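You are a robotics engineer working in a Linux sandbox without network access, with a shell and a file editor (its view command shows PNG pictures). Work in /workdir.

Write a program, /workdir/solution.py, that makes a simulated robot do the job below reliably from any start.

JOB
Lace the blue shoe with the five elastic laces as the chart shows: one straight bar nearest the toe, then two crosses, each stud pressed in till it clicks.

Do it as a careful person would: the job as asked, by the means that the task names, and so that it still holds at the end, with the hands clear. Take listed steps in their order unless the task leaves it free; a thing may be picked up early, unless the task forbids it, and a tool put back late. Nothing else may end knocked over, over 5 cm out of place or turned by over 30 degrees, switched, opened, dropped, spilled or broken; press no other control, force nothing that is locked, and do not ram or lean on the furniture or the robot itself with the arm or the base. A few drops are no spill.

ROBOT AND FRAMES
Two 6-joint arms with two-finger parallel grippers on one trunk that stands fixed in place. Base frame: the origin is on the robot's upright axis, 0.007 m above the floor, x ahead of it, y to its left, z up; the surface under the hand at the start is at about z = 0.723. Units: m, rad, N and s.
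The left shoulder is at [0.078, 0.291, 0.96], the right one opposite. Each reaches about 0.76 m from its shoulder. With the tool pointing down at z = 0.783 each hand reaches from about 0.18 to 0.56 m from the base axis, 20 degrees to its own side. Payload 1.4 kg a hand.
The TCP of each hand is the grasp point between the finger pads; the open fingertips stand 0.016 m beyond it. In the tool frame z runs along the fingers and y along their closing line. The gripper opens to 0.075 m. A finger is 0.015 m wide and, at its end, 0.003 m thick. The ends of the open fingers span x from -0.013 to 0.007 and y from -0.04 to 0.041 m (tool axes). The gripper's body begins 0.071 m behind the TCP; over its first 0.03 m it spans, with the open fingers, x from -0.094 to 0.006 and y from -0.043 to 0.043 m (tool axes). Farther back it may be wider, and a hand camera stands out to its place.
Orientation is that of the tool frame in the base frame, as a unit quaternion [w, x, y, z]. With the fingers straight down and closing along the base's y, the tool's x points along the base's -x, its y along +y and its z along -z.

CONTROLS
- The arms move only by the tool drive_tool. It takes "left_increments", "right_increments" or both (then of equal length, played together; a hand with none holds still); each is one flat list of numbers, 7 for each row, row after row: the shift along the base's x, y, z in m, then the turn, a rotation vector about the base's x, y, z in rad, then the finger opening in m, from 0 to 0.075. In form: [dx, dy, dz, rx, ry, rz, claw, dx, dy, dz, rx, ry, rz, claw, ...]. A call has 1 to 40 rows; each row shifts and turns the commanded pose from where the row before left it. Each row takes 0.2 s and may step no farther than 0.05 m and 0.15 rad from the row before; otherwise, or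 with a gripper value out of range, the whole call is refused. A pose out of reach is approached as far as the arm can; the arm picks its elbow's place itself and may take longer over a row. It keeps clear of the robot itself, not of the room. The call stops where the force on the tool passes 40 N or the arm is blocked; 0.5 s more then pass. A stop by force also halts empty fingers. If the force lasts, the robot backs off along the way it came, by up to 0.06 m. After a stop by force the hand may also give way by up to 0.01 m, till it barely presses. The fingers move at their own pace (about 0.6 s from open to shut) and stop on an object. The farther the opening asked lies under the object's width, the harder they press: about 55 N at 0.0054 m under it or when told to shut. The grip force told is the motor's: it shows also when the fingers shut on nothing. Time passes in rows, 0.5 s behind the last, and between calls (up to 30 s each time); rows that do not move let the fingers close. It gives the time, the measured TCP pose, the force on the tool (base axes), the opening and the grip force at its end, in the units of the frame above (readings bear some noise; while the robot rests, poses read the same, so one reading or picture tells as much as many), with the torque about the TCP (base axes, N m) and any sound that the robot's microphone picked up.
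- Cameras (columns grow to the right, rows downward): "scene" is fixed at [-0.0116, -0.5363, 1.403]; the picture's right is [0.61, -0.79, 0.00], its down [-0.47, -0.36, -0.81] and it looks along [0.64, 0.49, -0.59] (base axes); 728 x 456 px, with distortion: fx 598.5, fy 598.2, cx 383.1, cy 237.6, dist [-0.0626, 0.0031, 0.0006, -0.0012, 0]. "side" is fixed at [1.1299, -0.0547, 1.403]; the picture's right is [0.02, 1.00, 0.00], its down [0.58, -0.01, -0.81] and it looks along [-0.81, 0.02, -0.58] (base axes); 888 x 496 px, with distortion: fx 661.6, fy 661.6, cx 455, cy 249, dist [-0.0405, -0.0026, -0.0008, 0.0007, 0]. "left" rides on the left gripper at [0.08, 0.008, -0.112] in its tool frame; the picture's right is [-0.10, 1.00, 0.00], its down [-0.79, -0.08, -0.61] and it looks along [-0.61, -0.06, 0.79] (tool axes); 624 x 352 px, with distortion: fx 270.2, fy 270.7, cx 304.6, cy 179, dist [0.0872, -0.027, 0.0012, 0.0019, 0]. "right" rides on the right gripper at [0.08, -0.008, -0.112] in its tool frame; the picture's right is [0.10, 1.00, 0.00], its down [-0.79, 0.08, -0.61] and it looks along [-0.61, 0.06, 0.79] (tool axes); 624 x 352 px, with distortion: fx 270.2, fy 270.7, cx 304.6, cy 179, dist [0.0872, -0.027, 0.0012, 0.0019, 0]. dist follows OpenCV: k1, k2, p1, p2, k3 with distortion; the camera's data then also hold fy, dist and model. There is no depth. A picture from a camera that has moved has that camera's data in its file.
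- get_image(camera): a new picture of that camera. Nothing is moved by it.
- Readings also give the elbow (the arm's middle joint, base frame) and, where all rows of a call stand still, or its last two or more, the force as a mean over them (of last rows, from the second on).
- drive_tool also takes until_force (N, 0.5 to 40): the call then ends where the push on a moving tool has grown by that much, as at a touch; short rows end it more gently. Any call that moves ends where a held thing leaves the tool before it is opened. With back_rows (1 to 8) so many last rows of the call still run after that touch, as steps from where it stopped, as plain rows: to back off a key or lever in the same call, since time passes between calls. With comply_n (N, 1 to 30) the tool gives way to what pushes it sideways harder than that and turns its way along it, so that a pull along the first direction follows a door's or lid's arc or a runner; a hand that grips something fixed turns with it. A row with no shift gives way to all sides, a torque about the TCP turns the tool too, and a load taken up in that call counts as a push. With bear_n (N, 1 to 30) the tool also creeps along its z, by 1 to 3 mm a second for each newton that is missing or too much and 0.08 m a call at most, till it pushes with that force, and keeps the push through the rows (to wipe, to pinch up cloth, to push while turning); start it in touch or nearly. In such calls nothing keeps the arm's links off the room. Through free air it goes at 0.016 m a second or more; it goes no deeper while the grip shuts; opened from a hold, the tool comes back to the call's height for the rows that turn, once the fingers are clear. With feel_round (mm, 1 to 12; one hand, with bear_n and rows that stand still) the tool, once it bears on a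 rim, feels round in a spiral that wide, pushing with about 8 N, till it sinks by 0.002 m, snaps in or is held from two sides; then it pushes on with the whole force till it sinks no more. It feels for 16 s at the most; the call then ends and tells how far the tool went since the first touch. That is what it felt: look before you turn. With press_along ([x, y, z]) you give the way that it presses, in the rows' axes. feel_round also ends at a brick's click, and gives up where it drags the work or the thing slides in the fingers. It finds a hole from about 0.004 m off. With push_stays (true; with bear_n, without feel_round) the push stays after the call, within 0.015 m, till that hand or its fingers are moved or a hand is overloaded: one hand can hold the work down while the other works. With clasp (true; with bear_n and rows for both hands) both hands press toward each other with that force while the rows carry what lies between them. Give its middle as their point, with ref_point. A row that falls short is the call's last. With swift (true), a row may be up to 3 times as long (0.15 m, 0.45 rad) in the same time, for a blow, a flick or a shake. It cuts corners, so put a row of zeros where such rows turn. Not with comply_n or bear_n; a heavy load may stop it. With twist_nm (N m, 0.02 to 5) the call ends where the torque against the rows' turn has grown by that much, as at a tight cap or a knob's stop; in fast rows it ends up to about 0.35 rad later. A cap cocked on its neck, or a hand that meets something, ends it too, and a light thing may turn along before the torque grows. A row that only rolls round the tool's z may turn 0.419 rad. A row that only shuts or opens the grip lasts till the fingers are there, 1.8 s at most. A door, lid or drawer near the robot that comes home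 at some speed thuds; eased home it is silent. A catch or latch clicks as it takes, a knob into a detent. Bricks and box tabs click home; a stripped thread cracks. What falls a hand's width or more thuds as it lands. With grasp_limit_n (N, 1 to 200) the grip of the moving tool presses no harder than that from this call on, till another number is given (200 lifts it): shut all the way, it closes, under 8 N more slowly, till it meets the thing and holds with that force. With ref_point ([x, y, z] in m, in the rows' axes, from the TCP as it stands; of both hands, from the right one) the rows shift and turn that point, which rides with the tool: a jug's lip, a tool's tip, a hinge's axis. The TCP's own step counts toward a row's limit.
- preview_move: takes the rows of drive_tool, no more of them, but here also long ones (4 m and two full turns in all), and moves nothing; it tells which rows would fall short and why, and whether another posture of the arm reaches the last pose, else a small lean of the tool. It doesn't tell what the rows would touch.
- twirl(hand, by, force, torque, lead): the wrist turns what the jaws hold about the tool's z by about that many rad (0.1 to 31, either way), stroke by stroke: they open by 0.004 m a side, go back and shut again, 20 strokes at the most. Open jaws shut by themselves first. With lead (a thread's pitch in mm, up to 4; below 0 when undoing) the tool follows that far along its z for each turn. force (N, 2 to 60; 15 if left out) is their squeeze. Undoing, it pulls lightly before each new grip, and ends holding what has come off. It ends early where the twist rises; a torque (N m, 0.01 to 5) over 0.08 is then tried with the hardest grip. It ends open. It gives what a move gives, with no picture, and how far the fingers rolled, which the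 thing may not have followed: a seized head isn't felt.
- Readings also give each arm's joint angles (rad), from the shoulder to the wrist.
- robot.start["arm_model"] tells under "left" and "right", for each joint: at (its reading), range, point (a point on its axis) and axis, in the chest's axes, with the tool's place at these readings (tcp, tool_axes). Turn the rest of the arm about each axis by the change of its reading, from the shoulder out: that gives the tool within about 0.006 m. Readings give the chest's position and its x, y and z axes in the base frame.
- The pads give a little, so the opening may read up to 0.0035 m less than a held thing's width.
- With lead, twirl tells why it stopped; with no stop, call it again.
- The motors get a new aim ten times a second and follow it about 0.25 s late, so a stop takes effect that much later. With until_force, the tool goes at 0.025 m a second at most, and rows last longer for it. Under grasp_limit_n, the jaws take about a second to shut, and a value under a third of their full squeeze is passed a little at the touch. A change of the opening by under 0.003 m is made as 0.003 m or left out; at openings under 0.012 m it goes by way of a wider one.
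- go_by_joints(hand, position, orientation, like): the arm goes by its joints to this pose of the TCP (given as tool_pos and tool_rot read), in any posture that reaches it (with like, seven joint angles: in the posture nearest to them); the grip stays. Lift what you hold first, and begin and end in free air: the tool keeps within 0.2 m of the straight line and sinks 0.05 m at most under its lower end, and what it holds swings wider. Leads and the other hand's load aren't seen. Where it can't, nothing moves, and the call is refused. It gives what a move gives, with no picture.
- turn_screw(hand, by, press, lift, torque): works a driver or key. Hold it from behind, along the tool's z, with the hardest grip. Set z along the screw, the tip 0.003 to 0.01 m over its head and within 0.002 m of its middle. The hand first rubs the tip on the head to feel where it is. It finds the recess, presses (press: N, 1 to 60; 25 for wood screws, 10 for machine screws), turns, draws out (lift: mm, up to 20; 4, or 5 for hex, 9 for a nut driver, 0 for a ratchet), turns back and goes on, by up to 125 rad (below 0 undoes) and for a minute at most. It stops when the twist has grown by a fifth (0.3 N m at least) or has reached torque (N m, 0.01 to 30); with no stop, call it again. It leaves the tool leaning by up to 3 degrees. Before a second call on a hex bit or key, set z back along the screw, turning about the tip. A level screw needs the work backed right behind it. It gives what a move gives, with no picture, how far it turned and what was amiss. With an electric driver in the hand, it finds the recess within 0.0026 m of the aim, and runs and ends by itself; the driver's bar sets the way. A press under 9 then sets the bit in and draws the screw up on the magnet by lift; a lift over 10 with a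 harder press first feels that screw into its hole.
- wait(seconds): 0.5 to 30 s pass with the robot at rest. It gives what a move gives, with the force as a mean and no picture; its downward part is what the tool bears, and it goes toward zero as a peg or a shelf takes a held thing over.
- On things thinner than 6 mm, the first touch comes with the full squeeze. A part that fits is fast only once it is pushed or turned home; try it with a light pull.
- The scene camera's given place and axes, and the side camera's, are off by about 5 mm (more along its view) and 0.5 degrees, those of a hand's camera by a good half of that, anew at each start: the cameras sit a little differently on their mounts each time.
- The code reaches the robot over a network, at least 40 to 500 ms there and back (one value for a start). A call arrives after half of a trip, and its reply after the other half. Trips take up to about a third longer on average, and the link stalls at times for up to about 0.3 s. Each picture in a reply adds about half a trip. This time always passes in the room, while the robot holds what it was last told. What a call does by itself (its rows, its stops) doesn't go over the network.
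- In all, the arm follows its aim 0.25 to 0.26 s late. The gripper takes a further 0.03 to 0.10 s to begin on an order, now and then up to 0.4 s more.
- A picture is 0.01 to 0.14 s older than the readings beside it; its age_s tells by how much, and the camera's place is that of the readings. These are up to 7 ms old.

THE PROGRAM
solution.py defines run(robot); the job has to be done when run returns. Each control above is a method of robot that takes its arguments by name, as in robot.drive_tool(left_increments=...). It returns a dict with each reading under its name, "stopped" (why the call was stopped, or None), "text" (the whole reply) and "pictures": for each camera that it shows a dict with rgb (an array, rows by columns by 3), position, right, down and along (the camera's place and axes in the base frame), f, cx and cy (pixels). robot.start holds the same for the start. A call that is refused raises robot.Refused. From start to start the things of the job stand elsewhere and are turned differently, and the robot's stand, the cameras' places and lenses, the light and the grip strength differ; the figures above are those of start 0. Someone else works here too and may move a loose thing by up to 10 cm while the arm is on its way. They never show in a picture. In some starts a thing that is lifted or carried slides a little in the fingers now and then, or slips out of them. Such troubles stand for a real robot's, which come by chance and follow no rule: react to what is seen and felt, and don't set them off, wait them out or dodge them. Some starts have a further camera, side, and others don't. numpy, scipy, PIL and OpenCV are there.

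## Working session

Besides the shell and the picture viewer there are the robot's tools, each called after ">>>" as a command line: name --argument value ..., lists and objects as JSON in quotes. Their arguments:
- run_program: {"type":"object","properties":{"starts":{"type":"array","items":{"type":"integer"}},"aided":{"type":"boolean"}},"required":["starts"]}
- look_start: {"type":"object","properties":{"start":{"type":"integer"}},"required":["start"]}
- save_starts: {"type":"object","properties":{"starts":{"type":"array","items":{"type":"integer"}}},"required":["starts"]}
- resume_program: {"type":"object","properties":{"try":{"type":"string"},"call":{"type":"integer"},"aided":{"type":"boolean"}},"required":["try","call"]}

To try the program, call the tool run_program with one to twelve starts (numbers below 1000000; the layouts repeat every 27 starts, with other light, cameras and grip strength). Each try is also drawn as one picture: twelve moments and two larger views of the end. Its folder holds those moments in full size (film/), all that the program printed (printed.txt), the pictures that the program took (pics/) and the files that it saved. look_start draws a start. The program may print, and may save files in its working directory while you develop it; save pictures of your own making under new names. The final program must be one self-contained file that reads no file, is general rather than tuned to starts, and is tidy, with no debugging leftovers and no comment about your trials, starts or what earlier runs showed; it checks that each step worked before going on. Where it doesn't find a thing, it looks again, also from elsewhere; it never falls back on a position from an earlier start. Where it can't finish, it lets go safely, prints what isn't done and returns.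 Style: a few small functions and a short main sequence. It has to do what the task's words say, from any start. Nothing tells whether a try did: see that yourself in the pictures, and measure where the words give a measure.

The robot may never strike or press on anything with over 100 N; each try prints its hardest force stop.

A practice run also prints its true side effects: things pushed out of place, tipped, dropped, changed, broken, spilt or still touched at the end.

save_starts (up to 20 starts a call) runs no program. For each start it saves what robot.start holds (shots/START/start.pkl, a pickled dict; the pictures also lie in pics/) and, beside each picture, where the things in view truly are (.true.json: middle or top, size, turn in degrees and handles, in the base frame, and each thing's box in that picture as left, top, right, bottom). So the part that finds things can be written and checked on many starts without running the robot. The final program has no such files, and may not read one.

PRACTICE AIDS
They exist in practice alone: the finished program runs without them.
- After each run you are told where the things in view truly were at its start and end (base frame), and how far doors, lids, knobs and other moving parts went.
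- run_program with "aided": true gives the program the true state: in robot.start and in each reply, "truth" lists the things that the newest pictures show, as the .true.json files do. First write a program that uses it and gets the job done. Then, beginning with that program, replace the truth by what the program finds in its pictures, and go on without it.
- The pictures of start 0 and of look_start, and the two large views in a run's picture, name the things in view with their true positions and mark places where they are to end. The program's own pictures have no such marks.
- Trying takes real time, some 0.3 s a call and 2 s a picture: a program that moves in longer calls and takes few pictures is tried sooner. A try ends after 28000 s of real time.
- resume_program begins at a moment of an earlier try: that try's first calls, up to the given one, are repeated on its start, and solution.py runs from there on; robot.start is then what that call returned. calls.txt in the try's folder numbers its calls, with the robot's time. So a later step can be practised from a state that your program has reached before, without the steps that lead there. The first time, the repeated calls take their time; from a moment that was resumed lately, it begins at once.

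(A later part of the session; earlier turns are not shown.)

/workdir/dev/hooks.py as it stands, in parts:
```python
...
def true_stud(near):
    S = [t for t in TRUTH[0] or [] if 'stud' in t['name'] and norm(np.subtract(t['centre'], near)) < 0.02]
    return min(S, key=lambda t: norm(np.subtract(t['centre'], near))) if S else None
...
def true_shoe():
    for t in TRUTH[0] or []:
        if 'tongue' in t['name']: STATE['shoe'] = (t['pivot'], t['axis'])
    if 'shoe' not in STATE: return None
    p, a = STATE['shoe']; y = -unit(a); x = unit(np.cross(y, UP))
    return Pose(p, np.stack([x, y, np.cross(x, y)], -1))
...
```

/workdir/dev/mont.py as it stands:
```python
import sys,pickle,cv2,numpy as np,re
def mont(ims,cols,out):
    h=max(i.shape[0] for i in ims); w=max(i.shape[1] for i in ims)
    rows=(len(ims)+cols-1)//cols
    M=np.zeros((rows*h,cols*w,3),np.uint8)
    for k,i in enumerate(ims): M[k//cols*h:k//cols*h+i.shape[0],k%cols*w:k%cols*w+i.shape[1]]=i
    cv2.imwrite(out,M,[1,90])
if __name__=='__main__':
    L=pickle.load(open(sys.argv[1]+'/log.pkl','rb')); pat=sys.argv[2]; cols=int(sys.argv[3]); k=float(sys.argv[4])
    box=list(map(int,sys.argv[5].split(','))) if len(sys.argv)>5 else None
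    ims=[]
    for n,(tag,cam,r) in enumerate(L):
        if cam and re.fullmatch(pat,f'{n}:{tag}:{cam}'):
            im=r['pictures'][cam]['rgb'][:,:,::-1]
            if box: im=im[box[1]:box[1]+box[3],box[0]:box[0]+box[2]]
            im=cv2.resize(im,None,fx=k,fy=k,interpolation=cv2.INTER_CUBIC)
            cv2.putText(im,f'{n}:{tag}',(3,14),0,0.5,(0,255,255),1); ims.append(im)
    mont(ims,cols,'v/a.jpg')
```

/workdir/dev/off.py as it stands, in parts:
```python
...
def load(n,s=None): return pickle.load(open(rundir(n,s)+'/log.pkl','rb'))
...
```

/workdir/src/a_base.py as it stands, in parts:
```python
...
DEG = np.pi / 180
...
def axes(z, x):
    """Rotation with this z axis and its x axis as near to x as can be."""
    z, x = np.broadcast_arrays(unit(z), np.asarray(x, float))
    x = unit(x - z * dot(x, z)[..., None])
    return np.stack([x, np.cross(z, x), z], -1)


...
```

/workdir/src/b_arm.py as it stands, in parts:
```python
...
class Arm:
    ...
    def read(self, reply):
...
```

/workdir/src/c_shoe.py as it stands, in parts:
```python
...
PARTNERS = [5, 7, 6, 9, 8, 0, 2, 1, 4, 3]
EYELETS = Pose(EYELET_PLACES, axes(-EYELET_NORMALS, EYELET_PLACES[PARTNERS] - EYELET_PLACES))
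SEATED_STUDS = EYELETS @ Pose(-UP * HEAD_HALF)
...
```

```bash
cd /workdir && cat src/g_survey.py src/c_shoe.py; cat dev/fl.py
```

```text
# ---------------------------------------------------------------- measuring the work

ARM_ERRORS = [0.002, 0.012, 0.009, 0.045, 0.025, 0.04] + [0.5 * MM] * 3 + [0.004] * 3 + [0.003, 0.005]


def calibrate_arm(arm, thing, marks, sightings):
    """Fit the arm's errors and a level thing's pose to sightings of its marks: (view, {mark: pixel})."""
    def misses(x):
        arm.set_errors(x[4:])
        cameras = arm.true_pose(np.array([view.q for view, _ in sightings])) @ arm.mount
        points = slid(thing, x[:4])(marks)
        return np.vstack([view.at(cameras[k]).project(points[list(found)]) - list(found.values())
                          for k, (view, found) in enumerate(sightings)])

    x = fit(lambda x: misses(x) / 2.5, [0.05, 0.05, 0.03, 0.3] + ARM_ERRORS)
    note("calibrated", arm.side, x * 1e3, len(misses(x)), np.median(norm(misses(x))))
    return slid(thing, x[:4]), np.median(norm(misses(x)))


def parked(arm, yaw):
    out = turn(UP * yaw) @ AHEAD
    return Pose(arm.base + 0.29 * out - 0.02 * UP, axes(0.45 * out - UP, -out))


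def park(job, arm):
    travel(job, arm, parked(arm, 0.15 if arm is job.right else 0.35))
    arm.anchor()


def find_work(job):
    """Find the shoe and the holder roughly, looking round with both hands till they are plain to see."""
    views = [View(picture) for picture in job.robot.start["pictures"].values()]
    for yaws in [(-0.4, -0.1), (-0.1, 0.3), (-0.7, -0.5)]:
        for arm, yaw in zip((job.left, job.right), yaws):
            arm.move(parked(arm, yaw), 0.03)
            views.append(arm.look())
        job.shoe, shoe_match = find_thing(views, shoe_looks(), TABLE + TABLE_BELOW_SHOE * UP)
        job.holder, holder_match = find_thing(views, holder_looks(job.stock), TABLE + TABLE_BELOW_HOLDER * UP)
        note("work", job.shoe.p, shoe_match, job.holder.p, holder_match)
        if min(shoe_match, holder_match) > 0.7:
            return
    raise Trouble("the shoe or the holder is nowhere to be seen")


def survey_fingers(job, arm):
    """Hold the open fingers over the bare table, to set the hand's camera right."""
    park(job, job.other(arm))
    for aside in (0.05, 0, 0.1, -0.05):
        bare = np.array([0.38, -arm.sign * aside, TABLE.p[2]])
        if calibrate_camera(arm, peek(job, arm, bare, 0.6 * unit(bare - arm.base) - UP, 0.09)):
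            return
    raise Trouble(f"the {arm.side} camera does not show its fingers clearly")


def survey_shoe(job):
    """Look at the eyelets from all sides, which gives both the shoe's pose and the right arm's errors."""
    arm, sightings, miss = job.right, [], np.inf
    ways = [(0.7, 0, 0), (0.5, -0.5, 0), (1.2, -0.6, 0.5), (2.2, 0, 0), (1.2, 0.6, -0.5), (0.7, 0.6, 0.2),
            (0.4, 0.6, 1.2), (0.1, 0, 0.6), (1.8, 0.8, 0.6), (1.8, -0.8, -0.6), (0.3, 0.5, -1), (0.4, -0.6, -1.2)]
    for ahead, aside, roll in ways * 2:
        view = peek(job, arm, job.shoe(INSTEP), job.shoe.R @ [ahead, aside, -1], 0.05 if sightings else 0.085, roll)
        found = find_eyelets(view, job.shoe, range(10), 22 if sightings else 60)
        note("survey", sorted(found))
        if len(found) >= 4 and (sightings or {0, 4} <= {e % 5 for e in found}):
            sightings.append((view, found))
            job.shoe, miss = calibrate_arm(arm, job.shoe, EYELETS.p, sightings)
        if len(sightings) >= len(ways) and miss < 1:
            return
    raise Trouble("the eyelets cannot be made out")


def holder_view(job, arm, holder, steep, aside, roll=0, gap=0.11):
    """A picture of the laces in the holder, aimed beyond them so that the fingers hide none."""
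    middle = holder(LEFT * HOLDER_STUDS.p[job.stock, 1].mean())
    out = unit((middle - arm.base) * [1, 1, 0])
    gap += max(norm(middle - arm.base) - 0.62, 0)
    return peek(job, arm, middle + 0.05 * out, out + aside * np.cross(UP, out) - steep * UP, gap, roll)


def survey_holder(job):
    """Look at the laces from several sides, which gives both the holder's pose and the left arm's errors."""
    arm, sightings = job.left, []
    for steep, aside, roll in [(0.8, 0, 0), (0.8, -0.5, 0.5), (0.45, 0, 0), (0.8, 0.5, -0.5), (1.3, 0, 0)]:
        view = holder_view(job, arm, job.holder, steep, aside, roll, 0.11 if sightings else 0.15)
        if not sightings:
            job.holder = find_again(job, view, job.holder, holder_looks(job.stock), 0.03)
        found = find_heads(view, job.holder, list(range(10)), 22)
        note("survey", sorted(found))
        if len(found) >= 5:
            sightings.append((view, found))
            job.holder, _ = calibrate_arm(arm, job.holder, HOLDER_STUDS.p, sightings)


def find_again(job, view, thing, looks, leeway=0.1 * MM):
    """Where a thing that may have been moved stands now, from this view and that of the scene camera."""
    scene = View(job.robot.get_image(camera="scene")["pictures"]["scene"])
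    return find_thing([view, view, scene], looks, thing, (0.12, 0.12, 0.6), leeway)[0]


def check_holder(job):
    """See where the holder stands now; gives the laces in it that show."""
    holder = job.holder
    for steep, aside in [(0.6, 0), (0.7, 0), (0.9, 0.3), (0.45, -0.3)]:
        view = holder_view(job, job.left if holder.p[1] > -0.17 else job.right, holder, steep, aside)
        found = find_heads(view, holder, job.stock + [k + 5 for k in job.stock], 22)
        note("holder", holder.p * 1e3, sorted(found), job.stock)
        if len(found) > 1.3 * len(job.stock):
            job.holder = realign(view, holder, HOLDER_STUDS.p, found, [0.02, 0.02, 0.2 * MM, 0.2])
            return [k for k in job.stock if k in found]
        holder = find_again(job, view, holder, holder_looks(job.stock)) if holder is job.holder else job.holder
    raise Trouble("the laces in the holder cannot be made out")


def align_shoe(job, view, shoe, span):
    """The shoe slid to where a picture shows its empty eyelets and seated studs, and those of each that show."""
    rings, heads = find_eyelets(view, shoe, range(10), span), {}
    for e in set(job.seated) - set(rings):
        with suppress(Trouble):
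            heads[10 + e] = view.project(refind(view, shoe @ SEATED_STUDS[e], 0.4).p)
    marks = np.r_[EYELETS.p, SEATED_STUDS.p]
    return realign(view, shoe, marks, rings | heads, [0.01, 0.01, 0.1 * MM, 0.03]), rings, heads


def check_shoe(job):
    """See where the shoe stands now, and make sure that no eyelet that has clicked is empty."""
    job.right.claw = 0.075
    for ahead, span in [(0.6, 14), (0.9, 25), (0.5, 25), (0.7, 25)]:
        view = peek(job, job.right, job.shoe(INSTEP), job.shoe.R @ [ahead, 0, -1], 0.045)
        shoe, rings, heads = align_shoe(job, view, align_shoe(job, view, job.shoe, span)[0], 8)
        if len(rings) + len(heads) >= 6:
            break
        if span > 14:
            job.shoe = find_again(job, view, job.shoe, shoe_looks())
    else:
        raise Trouble("the shoe cannot be made out")
    note("shoe", sorted(rings), sorted(heads), job.shoe.R.T @ (shoe(INSTEP) - job.shoe(INSTEP)) * 1e3, rotvec(shoe.R @ job.shoe.R.T)[2] / DEG, norm(view.project(shoe(np.r_[EYELETS.p, SEATED_STUDS.p][list(rings | heads)])) - list((rings | heads).values())))
    job.shoe = shoe
    if set(rings) & set(job.seated):
        job.seated, job.astray = [e for e in job.seated if e not in rings], job.shoe(INSTEP)
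        raise Trouble("a stud has come out again")


def resting_places(job, near, reach):
    """Places within reach of a point where a loose stud's head may lie."""
    places = near + grid(*[np.linspace(-reach, reach, 90)] * 3)
    places = places[norm(places - near) < reach]
    places = places[abs(job.ground(places) - 0.009) < 0.011]
    return places[job.clearance(places) > np.minimum(job.ground(places) - MM, 3 * MM)]


def open_views(job, arm, place):
    """Three pictures of a place, from different sides on which it shows apart from the seated studs."""
    ways, views = sphere(300), []
    apart = job.from_studs(place + np.arange(-0.04, 0.02, 0.003)[:, None, None] * ways).min(0)
    merit = (np.minimum(apart / (7 * MM), 1) + 2 * np.minimum(job.ground(place - 0.03 * ways) / 0.02, 1)
             + ways @ unit(place - arm.base - 0.3 * UP))
    for _ in range(3):
        way = ways[merit.argmax()]
        views.append(peek(job, arm, place, way, 0.025))
        merit[ways @ way > 0.8] = -np.inf
    return views


def find_loose(job, arm, targets, places):
    """The pose of a stud that lies at one of these places, from views of all its sides, aimed at each target in turn."""
    arm.claw = 0.075
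    for target, tilt in zip(targets, (1, 0.7, 1.3)):
        views = [peek(job, arm, target, job.shoe.R @ [ahead, aside, -tilt], 0.035)
                 for ahead, aside in [(0.4, 0), (0.6, 1.3), (2, 0), (0.6, -1.3)]]
        for place in spots(views, places, job.studs()(HEAD_POINTS)):
            clear = [view for view in views if job.in_sight(view, place)]
            likely = UP if place[2] < job.holder.p[2] - 0.006 else -UP
            stud, score = find_stud(clear if len(clear) > 1 else views, place, likely)
            if 0.5 < score < 0.87 and job.from_studs(stud.p) > 4.5 * MM:
                note("doubtful", score, len(clear))
                note_stud(stud)
                clear += open_views(job, arm, stud.p)
                stud, score = find_stud(clear, stud.p, likely)
            note("loose", job.shoe.inverse()(stud.p) * 1e3, stud.z @ job.shoe.R, stud.x @ job.shoe.R, score)
            if score > 0.7 and job.from_studs(stud.p) > 4.5 * MM:
                note_loose(clear, stud)
                return stud
    raise Trouble("the loose stud cannot be made out")


def find_dropped(job):
    """Look in ever wider circles for a lace that has slipped from a hand: the nearer arm and a stud's place."""
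    for aside in [0, *circle(0.1, 5), *circle(0.2, 9)]:
        level = job.holder.p[2] + 0.03
        near = np.clip(job.astray + aside, [0.28, -0.55, level], [job.holder.p[0] - 0.03, 0.55, level])
        arm = job.left if near[1] > -0.08 else job.right
        park(job, job.other(arm))
        arm.claw = 0.015
        view = peek(job, arm, near, unit(near - arm.base) - 0.5 * UP, 0.12)
        found = spots([view], resting_places(job, near, 0.14), job.studs()(HEAD_POINTS), 0.45)
        if found:
            return arm, found[0]
    raise Trouble("the dropped lace is nowhere to be seen")


# ---------------------------------------------------------------- the studs and the shoe

# Stud frame: origin in the middle of the head, z along the peg, x along the cord.
HEAD_RADIUS, HEAD_HALF, BEVEL = 6 * MM, 5.3 * MM, 0.8 * MM
PEG_RADIUS, PEG_TIP = 1.9 * MM, np.array([0, 0, 11]) * MM
CORD_RADIUS, CORD_LEVEL, LACE_LENGTH = 1.7 * MM, 2.5 * MM, 62 * MM
HEAD_POINTS = np.vstack([circle(HEAD_RADIUS, 12) + UP * z for z in (-HEAD_HALF, 0, HEAD_HALF)])
STUD_POINTS = np.r_[HEAD_POINTS, [PEG_TIP]]

# Shoe frame: origin at the root of the tongue, x toward the heel, z up. Eyelets 0 to 4 run
# from the toe to the heel on the side of -y, and 5 to 9 face them.
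EYELET_PLACES = MM * np.array([(8.77, 21.75, 12.45), (24.21, 21.60, 20.68), (39.48, 21.23, 29.20),
                               (54.80, 20.31, 37.47), (71.70, 21.65, 39.99)])
EYELET_NORMALS = np.array([(-0.43, 0.12, 0.89), (-0.48, 0.20, 0.85), (-0.48, 0.30, 0.83),
                           (-0.37, 0.50, 0.79), (-0.26, 0.70, 0.66)])
EYELET_PLACES, EYELET_NORMALS = (np.r_[half * [1, -1, 1], half] for half in (EYELET_PLACES, EYELET_NORMALS))

# The chart: a bar 5-0, a cross 7-1 and 6-2, a cross 9-3 and 8-4.
LACING = [5, 0, 7, 1, 6, 2, 9, 3, 8, 4]
PARTNERS = [5, 7, 6, 9, 8, 0, 2, 1, 4, 3]
EYELETS = Pose(EYELET_PLACES, axes(-EYELET_NORMALS, EYELET_PLACES[PARTNERS] - EYELET_PLACES))
SEATED_STUDS = EYELETS @ Pose(-UP * HEAD_HALF)
RING_RADIUS = 4.4 * MM
INSTEP = np.array([42, 0, 27]) * MM
THROAT = 22 * MM
SOLE_BELOW_SHOE, TABLE_BELOW_SHOE = 58 * MM, 79 * MM

# The upper: at each x, its distance from a line 25 mm under the origin, every 10 degrees from the top down.
UPPER_X = MM * np.array([-78, -62, -40, -20, 0, 10, 25, 40, 55, 70, 85, 100, 130, 175, 200])
UPPER_RADIUS = MM * np.array([
    [1, 1, 1, 1, 2, 2, 3, 4, 5, 8],
    [20, 20, 20, 21, 22, 24, 25, 27, 29, 30],
    [28, 29, 30, 31, 32, 35, 37, 38, 39, 40],
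    [32, 33, 34, 35, 37, 40, 42, 44, 44, 44],
    [36, 36, 38, 39, 41, 44, 46, 47, 47, 46],
    [40, 41, 42, 44, 45, 46, 47, 47, 47, 46],
    [49, 49, 50, 51, 51, 50, 48, 47, 47, 46],
    [57, 58, 58, 57, 55, 51, 48, 46, 45, 44],
    [67, 67, 65, 60, 56, 51, 48, 45, 42, 41],
    [75, 74, 68, 61, 55, 51, 47, 44, 42, 40],
    [85, 85, 73, 62, 54, 49, 46, 43, 40, 39],
    [83, 85, 79, 64, 53, 47, 44, 41, 38, 37],
    [79, 81, 80, 70, 53, 47, 42, 38, 36, 34],
    [95, 95, 85, 66, 53, 47, 41, 37, 34, 32],
    [1, 1, 1, 1, 2, 2, 3, 4, 5, 8]])
UPPER_STEEPNESS = np.sqrt(1 + np.gradient(UPPER_RADIUS, UPPER_X, axis=0).clip(-1, 1) ** 2
                          + np.gradient(np.log(UPPER_RADIUS), 10 * DEG, axis=1).clip(-2, 0.5) ** 2)


def shoe_distance(points, throat):
    """Distance of points (shoe frame) from the shoe, with a throat this wide, and from the board that holds it."""
    x, y, z = np.moveaxis(points, -1, 0)
    where = [np.interp(x, UPPER_X, range(len(UPPER_X))), np.arctan2(abs(y), z + 0.025) / (10 * DEG)]
    radius, steepness = (map_coordinates(table, where, order=1, mode="nearest")
                         for table in (UPPER_RADIUS, UPPER_STEEPNESS))
    beyond = x - x.clip(UPPER_X[0], UPPER_X[-1])
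    upper = (np.sqrt(y ** 2 + (z + 0.025) ** 2 + beyond ** 2) - radius) / steepness
    board = np.maximum.reduce([z + 0.038, abs(y) - 0.085, abs(x - 0.06) - 0.18])
    over_tongue = np.maximum(0.88 * (z - 0.53 * x), z - 0.039)
    flare = np.interp(x, [0.066, 0.09], [1, 2])
    in_throat = np.minimum.reduce([flare * throat / 2 - abs(y), over_tongue, x - 0.004, 0.15 - x])
    return np.minimum(np.maximum(upper, in_throat), board)


def facing(view, shoe, eyelets, least):
    placed = shoe @ EYELETS
    return [e for e in eyelets if unit(placed.p[e] - view.pose.p) @ placed.z[e] > least]


def ring_candidates(view, shoe, eyelets, span):
    """Bright rings within `span` pixels of where each eyelet is expected: (number, column, row)."""
    pad = span + 40
    image = np.pad(blur(np.log(view.rgb[..., :2].min(-1) + 15), 0.5), pad, mode="edge")
    found = []
    for e in facing(view, shoe, eyelets, 0.35):
        eyelet = shoe @ EYELETS[e]
        middle = view.project(eyelet.p)
        if (middle < 0).any() or (middle > view.rgb.shape[1::-1]).any():
            continue
        ring, cloth = (np.array([image[v - span:v + span + 1, u - span:u + span + 1]
                                 for u, v in view.project(eyelet(circle(r, 12))).round().astype(int) + pad])
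                       for r in (3.5 * MM, 5.8 * MM))
        score = blur(np.sort(np.minimum(ring - cloth, 0.7), axis=0)[:10].mean(0), 0.8)
        peaks = np.argwhere((score == cv2.dilate(score, np.ones((7, 7)))) & (score > 0.22))
        found += [(e, *(middle + peak[::-1] - span)) for peak in peaks]
    return found


def ring_centre(view, eyelet, pixel):
    """The centre of a ring to a fraction of a pixel, or None where its rim is not clear."""
    rim = view.project(eyelet(circle(RING_RADIUS, 24))) - view.project(eyelet.p)
    normals = unit((np.roll(rim, -1, 0) - np.roll(rim, 1, 0))[:, ::-1] * [1, -1])
    normals *= np.sign(dot(normals, rim))[:, None]
    left, top = np.maximum(pixel.astype(int) - 20, 0)
    patch = view.rgb[top:top + 41, left:left + 41]
    if min(patch.shape[:2]) < 10:
        return None
    pixel = pixel - (left, top)
    for span in (2, 1.3):
        seen, slope = edges(-patch[..., 0], pixel + rim, normals, span)
        outside = pixel + rim + 2 * normals
        clear = (slope > 6) & (sample(patch[..., 2], outside) > 1.2 * sample(patch[..., 0], outside))
        if clear.sum() < 16:
            return None
        A, b = np.c_[normals, np.ones(24)][clear], dot(seen - pixel - rim, normals)[clear]
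        change = np.linalg.lstsq(A, b, rcond=None)[0]
        pixel = pixel + change[:2]
    return pixel + (left, top) if np.std(A @ change - b) < 0.45 else None


def agreeing(marks, expected, span):
    """Of marks (number, column, row), those that are off their expected pixels in the same way: {number: pixel}."""
    if not marks:
        return {}
    number, pixel = np.array(marks)[:, 0].astype(int), np.array(marks)[:, 1:]
    shift = pixel - expected[number]
    apart = norm(shift[:, None] - shift) / (2.5 + span / 6)
    best = (np.exp(-apart ** 2).sum(1) - 0.5 * norm(shift) / span).argmax()
    return {int(number[k]): pixel[k] for k in np.argsort(-apart[best]) if apart[best, k] < 1.3}


def find_eyelets(view, shoe, eyelets, span):
    """The eyelets that show near their expected places: {number: pixel}."""
    rough = agreeing(ring_candidates(view, shoe, eyelets, span), view.project(shoe(EYELETS.p)), span)
    found = {e: ring_centre(view, shoe @ EYELETS[e], pixel) for e, pixel in rough.items()}
    return {e: pixel for e, pixel in found.items() if pixel is not None}


import sys; exec(open('/workdir/dev/off.py').read())
R={7:[],9:[]}
for d in sorted(sum([glob.glob(f'/workdir/runs/{g}_*') for g in sys.argv[1:]],[])):
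    s=int(d.split('start')[1]); B=open(d+'/out.txt').read().split('==== STATE ')[1:]; D=pickle.load(open(d+'/log.pkl','rb')); seen=set()
    for a,b in zip(B,B[1:]):
        S=eval(re.search(r'seated (\[.*?\])',b)[1]); L=re.findall(r'^loose \[(.*?)\] \[(.*?)\] \[(.*?)\] (\S+)',b,re.M)
        if not S or S[-1] not in (8,9) or S[-1] in seen or not L: continue
        seen.add(S[-1]); p,z,x=[np.array(v.split(),float) for v in L[-1][:3]]; c=int(b.split()[0])
        TRUTH[0]=[e for e in D['log'] if e['call']>c][0]['truth']; sh=true_shoe(); A=sh@SEATED_STUDS[S[-1]]; t=true_stud(A.p)
        bx=np.cross(A.x,-A.z); spin=(t['yaw']-np.arctan2(bx[1],bx[0])/DEG+180)%360-180
        q=Rotation.from_matrix(EYELETS.R[PARTNERS[S[-1]]].T@axes(z,x)).as_quat(); tw=np.degrees(2*np.arctan(q[0]/q[3]))
        R[7 if S[-1]==9 else 9].append((spin,tw,p[0],s,a.count('pressed')))
for n in R: print(n,*['%.0f:%.0f(x%.0f s%d p%d)'%r for r in sorted(R[n])])
```

```bash
cd /workdir && cat dev/hooks.py; cat dev/ed.py; cat dev/inj.py; cat dev/st.py; grep -n "def lay_anew" -A16 bak/src_051/h_skills.py
```

```text
# ================================================================ development hooks
import pickle, sys, time, contextlib, traceback
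np.set_printoptions(precision=2, suppress=True, linewidth=220)
LOG = []; MOV = []; STATE = {}; OUT = [sys.stdout]; CALLS = [0]; TRUTH = [None]
def note(*a):
    print(*[round(float(x), 3) if isinstance(x, (float, np.floating)) else x for x in a], file=OUT[0], flush=True)
def note_move(arm):
    r = arm.reply
    extra = [l for l in r['text'].split('\n') if not l.startswith(('left_', 'right_', 'chest', 'time')) and 'joints allow' not in l]
    if r.get('truth'): TRUTH[0] = r['truth']
    note(f"  [{CALLS[0]}] {arm.side[0]} t={r['time']} lag", ((arm.command - arm.q) * 1e3).round().astype(int), 'F', r[arm.side + '_force'], 'w', arm.width, r[arm.side + '_gripper_force'], r['stopped'] or '', extra or '')
    MOV.append(dict(call=CALLS[0], side=arm.side, q=arm.q, command=arm.command, t=r['time'], lag=arm.lag.copy(), f=r[arm.side + '_force'], tq=r[arm.side + '_ft_torque']))
def note_view(arm, view):
    LOG[-1].update(tag=sys._getframe(2).f_code.co_name + '<' + sys._getframe(3).f_code.co_name, q=arm.q, tool=(arm.pose.p, arm.pose.R), mount=(arm.mount.p, arm.mount.R), width=arm.width)
    view.index = len(LOG) - 1
def note_draw(view, stud):
    if hasattr(view, 'index') and LOG: LOG[view.index].setdefault('draw', []).append((view.pose.p, view.pose.R, stud.p, stud.R))
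def note_state(job):
    STATE[CALLS[0]] = dump_state(job); note('==== STATE', CALLS[0], 'seated', job.seated)
    if job.regrips > globals().get('MAX_REGRIPS', 7): raise RuntimeError('enough regrips')
def enc(v):
    if isinstance(v, Pose): return ('Pose', v.p, v.R)
    if isinstance(v, Arm): return ('Arm', {k: enc(x) for k, x in vars(v).items() if k in ('offset', 'stand', 'hand', 'lag', 'mount', 'claw', 'command', 'held', 'q', 'glimpses')})
    return copy.deepcopy(v)
def dump_state(job): return {k: enc(v) for k, v in vars(job).items() if k != 'robot'}
def load_state(job, st):
    for k, v in st.items():
        if isinstance(v, tuple) and len(v) and isinstance(v[0], str) and v[0] == 'Arm': load_state(getattr(job, k), v[1])
        else: setattr(job, k, Pose(v[1], v[2]) if isinstance(v, tuple) and len(v) and isinstance(v[0], str) and v[0] == 'Pose' else v)
def note_truth(near, radius=0.03):
    for t in TRUTH[0] or []:
        if 'stud' in t['name'] and norm(np.subtract(t['centre'], near)) < radius: note('   TRUE', t['centre'], 'yaw', t['yaw'], 'tilt', t['tilt'])
class Spy:
    def __init__(s, robot): s._r = robot; s.start = robot.start; s.Refused = robot.Refused; TRUTH[0] = robot.start.get('truth')
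    def __getattr__(s, name):
        def call(**kw):
            try: r = getattr(s._r, name)(**kw)
            except s.Refused as e: note('REFUSED', name, e, str(kw)[:900]); raise
            CALLS[0] += 1
            if r.get('truth'): TRUTH[0] = r['truth']
            if name == 'get_image':
                p = dict(r['pictures'][kw['camera']]); p['rgb'] = cv2.imencode('.png', p['rgb'], [cv2.IMWRITE_PNG_COMPRESSION, 1])[1]
                LOG.append(dict(call=CALLS[0], cam=kw['camera'], pic=p, truth=r.get('truth'), tag=''))
            return r
        return call
_run = run
def run(robot):
    OUT[0] = open('out.txt', 'w')
    try: _run(Spy(robot))
    except Exception: note(traceback.format_exc()); print(traceback.format_exc()[-150:])
    finally: pickle.dump(dict(log=LOG, mov=MOV, state=STATE), open('log.pkl', 'wb'))
def note_resume(job):
    if 'SAVED' in globals():
        load_state(job, SAVED)
        for k in ('find_work', 'survey_fingers', 'survey_holder', 'survey_shoe'): globals()[k] = lambda *a: None
        if 'right_tool_pos' in job.robot.start: job.left.read(job.robot.start); job.right.read(job.robot.start)
def true_stud(near):
    S = [t for t in TRUTH[0] or [] if 'stud' in t['name'] and norm(np.subtract(t['centre'], near)) < 0.02]
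    return min(S, key=lambda t: norm(np.subtract(t['centre'], near))) if S else None
def note_stud(stud, frame=None):
    t = true_stud(stud.p)
    if t: note('   ERR true-believed', (t['centre'] - stud(3 * MM * UP)) @ (frame or stud).R * 1e3, 'tilt', t['tilt'], 'vs', round(np.arccos(-stud.z[2]) / DEG))
def note_held(arm, held): note_stud(arm.pose @ held, arm.pose)
TROUBLES = [0]
def note_trouble(job):
    TROUBLES[0] += 1
    note('!!!! TROUBLE', sys.exc_info()[1], '<'.join(f.name for f in traceback.extract_tb(sys.exc_info()[2])[::-1]))
    if TROUBLES[0] > globals().get('MAX_TROUBLES', 9): raise RuntimeError('enough')

def note_loose(views, stud):
    for view in views: note_draw(view, stud)
    note_stud(stud)
def true_shoe():
    for t in TRUTH[0] or []:
        if 'tongue' in t['name']: STATE['shoe'] = (t['pivot'], t['axis'])
    if 'shoe' not in STATE: return None
    p, a = STATE['shoe']; y = -unit(a); x = unit(np.cross(y, UP))
    return Pose(p, np.stack([x, y, np.cross(x, y)], -1))
def note_peg(job):
    shoe, t = true_shoe(), true_stud(job.right.pose(FINGERTIP + 3 * MM * UP))
    if shoe is None or not t: return
    hole = shoe @ EYELETS[job.to_do[0]]
    mine = (job.shoe @ EYELETS[job.to_do[0]]).inverse() @ job.right.pose @ job.right.held if job.right.held is not None else Pose()
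    note('   PEG true', hole.inverse()(np.array(t['centre'])) * 1e3 + [0, 0, 8], 'mine', mine(3 * MM * UP) * 1e3 + [0, 0, 8], 'tilt', t['tilt'], 'of', round(np.arccos(-hole.z[2]) / DEG), 'yaw', t['yaw'], 'of', round(np.arctan2(-hole.x[1], -hole.x[0]) / DEG), 'shoe', (shoe.p * 1e3).round(), 'w', job.right.width)
def note_reply(arm, reply): arm.reply = reply
import re
def sub(f,a,b):
    f='/workdir/src/'+f; s=open(f).read(); assert s.count(a)==1,(f,a,s.count(a)); open(f,'w').write(s.replace(a,b))
def func(f,name,new):
    f='/workdir/src/'+f; s=open(f).read()
    if not s.endswith('\n\n\n'): s=s.rstrip('\n')+'\n\n\n'
    m=re.search(r'^def %s\(.*?\n\n\n'%name,s,re.S|re.M); assert m,name
    open(f,'w').write(s[:m.start()]+(new.strip('\n')+'\n\n\n' if new.strip() else '')+s[m.end():])
def meth(f,name,new):
    f='/workdir/src/'+f; s=open(f).read()
    m=re.search(r'^    def %s\(.*?\n\n(?=    def |    @|\n)'%name,s,re.S|re.M); assert m,name
    open(f,'w').write(s[:m.start()]+(new.strip('\n')+'\n\n' if new.strip() else '')+s[m.end():])


# dev: let the first lace slip out at a chosen moment, and stop after it is in
_drive, _advance, INJ = Arm.drive, advance, {}
def drive_(self, commands, claws=()):
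    names = [f.name for f in traceback.extract_stack()]
    if 'mode' not in INJ:
        INJ['mode'] = MODES[int(self.robot.start['pictures']['scene']['rgb'].sum()) % len(MODES)]; print('MODE', INJ['mode'])
    where, side, frac = INJ['mode']
    if 'done' not in INJ and self.holding and self.side == side and where in names and len(commands) > 8:
        INJ['done'] = 1; k = max(1, int(frac * (len(commands) - 5)))
        _drive(self, commands[:k])
        held = self.held; self.release(0.03); self.robot.wait(seconds=1); self.claw = 0; self.held = held
        _drive(self, [self.resting()] * 5)
        raise Trouble("slipped (injected)")
    _drive(self, commands, claws)
Arm.drive = drive_
def advance(job):
    if len(job.seated) >= STOP_AT: raise Trouble("enough for the test")
    _advance(job)
STOP_AT = 2
MODES = [('lift', 'left', 1), ('hand_over', 'left', 0.1), ('hand_over', 'left', 1), ('lay_across', 'right', 0.3), ('lay_across', 'right', 0.45), ('lay_across', 'right', 0.6), ('lay_across', 'right', 0.75), ('lay_across', 'right', 1), ('hover', 'right', 0.7)]
# usage: st.py run[:start] call  -> prints python defining SAVED
import sys,pickle,glob,base64
a=sys.argv[1].split(':'); d=glob.glob(f'/workdir/runs/{int(a[0]):03d}_*'+(f'start{a[1]}' if len(a)>1 else ''))[0]
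st=pickle.load(open(d+'/log.pkl','rb'))['state'][int(sys.argv[2])]
print("import base64,pickle\nSAVED=pickle.loads(base64.b64decode(%r))"%base64.b64encode(pickle.dumps(st)))
205:def lay_anew(job):
206-    """Bring a stud that is badly held to just beyond its eyelet, as nearly upright as the hand allows."""
207-    arm, turns = job.right, np.vstack([angle * sphere(400) for angle in np.arange(0.2, 3, 0.15)])
208-    studs = Pose(MM * np.array([-6, 0, -12]), turn(turns))
209-    tools = job.hole @ studs @ arm.held.inverse()
210-    costs = strain(job, arm, tools, 15 * MM) + 2 * (1 - studs.z @ UP) + 0.5 * (1 - studs.x @ AHEAD)
211-    costs += 0.05 * norm(arm.solve(tools)[0] - arm.q)
212-    travel(job, arm, tools[best_of(costs, "to lay the stud down")], 0.008)
213-
214-
215-def hover(job, stud):
216-    """Hold the stud short of this pose, where it leaves its eyelet in sight."""
217-    tool = stud @ job.right.held.inverse() + -0.015 * stud.z
218-    aside = tool.R @ np.cross(SIGHT, LEFT)
219-    travel(job, job.right, tool + np.clip(0.0135 + 0.02 * stud.z @ aside, 0, 0.013) * aside, 0.008, 2 * MM)
220-
221-
```

```bash
cd /workdir && cat > dev/fl2.py <<'EOF'
import sys; exec(open('/workdir/dev/off.py').read())
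R={8:[],9:[]}
for d in sorted(sum([glob.glob(f'/workdir/runs/{g}_*') for g in sys.argv[1:]],[])):
    s=int(d.split('start')[1]); B=open(d+'/out.txt').read().split('==== STATE ')[1:]; D=pickle.load(open(d+'/log.pkl','rb')); seen=set()
    for a,b in zip(B,B[1:]):
        S=eval(re.search(r'seated (\[.*?\])',b)[1]); L=re.findall(r'^loose \[(.*?)\] \[(.*?)\] \[(.*?)\] (\S+)',b,re.M)
        if not S or S[-1] not in (8,9) or S[-1] in seen or not L: continue
        seen.add(S[-1]); p,z,x=[np.array(v.split(),float) for v in L[-1][:3]]; c=int(b.split()[0])
        T=re.findall(r'turn \[(.*?)\]',a); pl=float(T[-1].split()[2]) if T else np.nan
        TRUTH[0]=[e for e in D['log'] if e['call']>c][0]['truth']; spin=np.nan
        if TRUTH[0]:
            sh=true_shoe(); A=sh@SEATED_STUDS[S[-1]]; t=true_stud(A.p)
            bx=np.cross(A.x,-A.z); spin=(t['yaw']-np.arctan2(bx[1],bx[0])/DEG+180)%360-180
        q=Rotation.from_matrix(EYELETS.R[PARTNERS[S[-1]]].T@axes(z,x)).as_quat(); tw=np.degrees(2*np.arctan(q[0]/q[3]))
        R[S[-1]].append((pl,spin,tw,p[0],s))
for n in R: print('anchor',n,*['%.0f/%.0f:%.0f(x%.0f s%d)'%r for r in sorted(R[n])])
EOF
python dev/fl2.py 046 047 048 049 050 051
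```

```text
anchor 8 0/-13:62(x67 s62) 0/-10:62(x66 s8008) 0/-6:105(x70 s52) 0/-5:65(x66 s58) 0/-5:-5(x69 s5005) 0/-4:45(x69 s64) 0/-4:61(x66 s207) 0/-4:58(x66 s55) 0/-4:60(x66 s10010) 0/-3:108(x72 s5005) 0/-2:65(x67 s4004) 0/-2:72(x64 s1001) 0/-2:131(x70 s47) 0/-2:108(x70 s50) 0/-2:60(x65 s61) 0/-2:63(x67 s51) 0/-1:105(x70 s7007) 0/-1:106(x69 s59) 0/-1:112(x69 s63) 0/-1:105(x69 s6006) 0/-1:63(x67 s54) 0/-1:103(x69 s9009) 0/-0:104(x69 s3003) 0/-0:71(x67 s2002) 0/-0:61(x65 s202) 0/-0:64(x66 s1001) -0/-0:64(x68 s57) 0/1:103(x70 s49) 0/1:103(x70 s46) 0/1:58(x69 s60) 0/1:105(x66 s53) 0/12:118(x70 s64) 15/-14:60(x66 s65) 15/-15:65(x65 s56)
anchor 9 -15/18:40(x64 s56) 0/-29:76(x43 s45) 0/-16:44(x66 s10010) 0/-3:52(x66 s4004) 0/-0:54(x64 s58) 0/-0:57(x68 s64) 0/0:110(x74 s5005) 0/1:41(x68 s5005) 0/1:19(x62 s59) 0/2:52(x63 s1001) 0/2:52(x65 s1001) 0/2:110(x70 s51) 0/2:50(x65 s63) 0/2:53(x65 s65) 0/2:54(x67 s61) 0/2:42(x66 s54) 0/3:110(x71 s3003) 0/3:111(x70 s64) 0/3:54(x64 s202) 0/3:-15(x54 s50) -0/4:110(x69 s9009) 0/4:54(x67 s3003) 0/4:39(x64 s49) 0/4:109(x70 s47) 0/4:50(x64 s60) 0/4:42(x64 s52) 0/4:51(x65 s62) 0/4:111(x70 s57) 0/5:91(x63 s2002) 0/5:105(x70 s8008) 0/5:64(x63 s6006) 0/5:42(x61 s9009) 0/5:111(x66 s53) 0/6:54(x65 s7007) 0/6:113(x66 s55) 0/6:53(x64 s46) -0/6:111(x70 s207) 0/8:37(x64 s59)
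```

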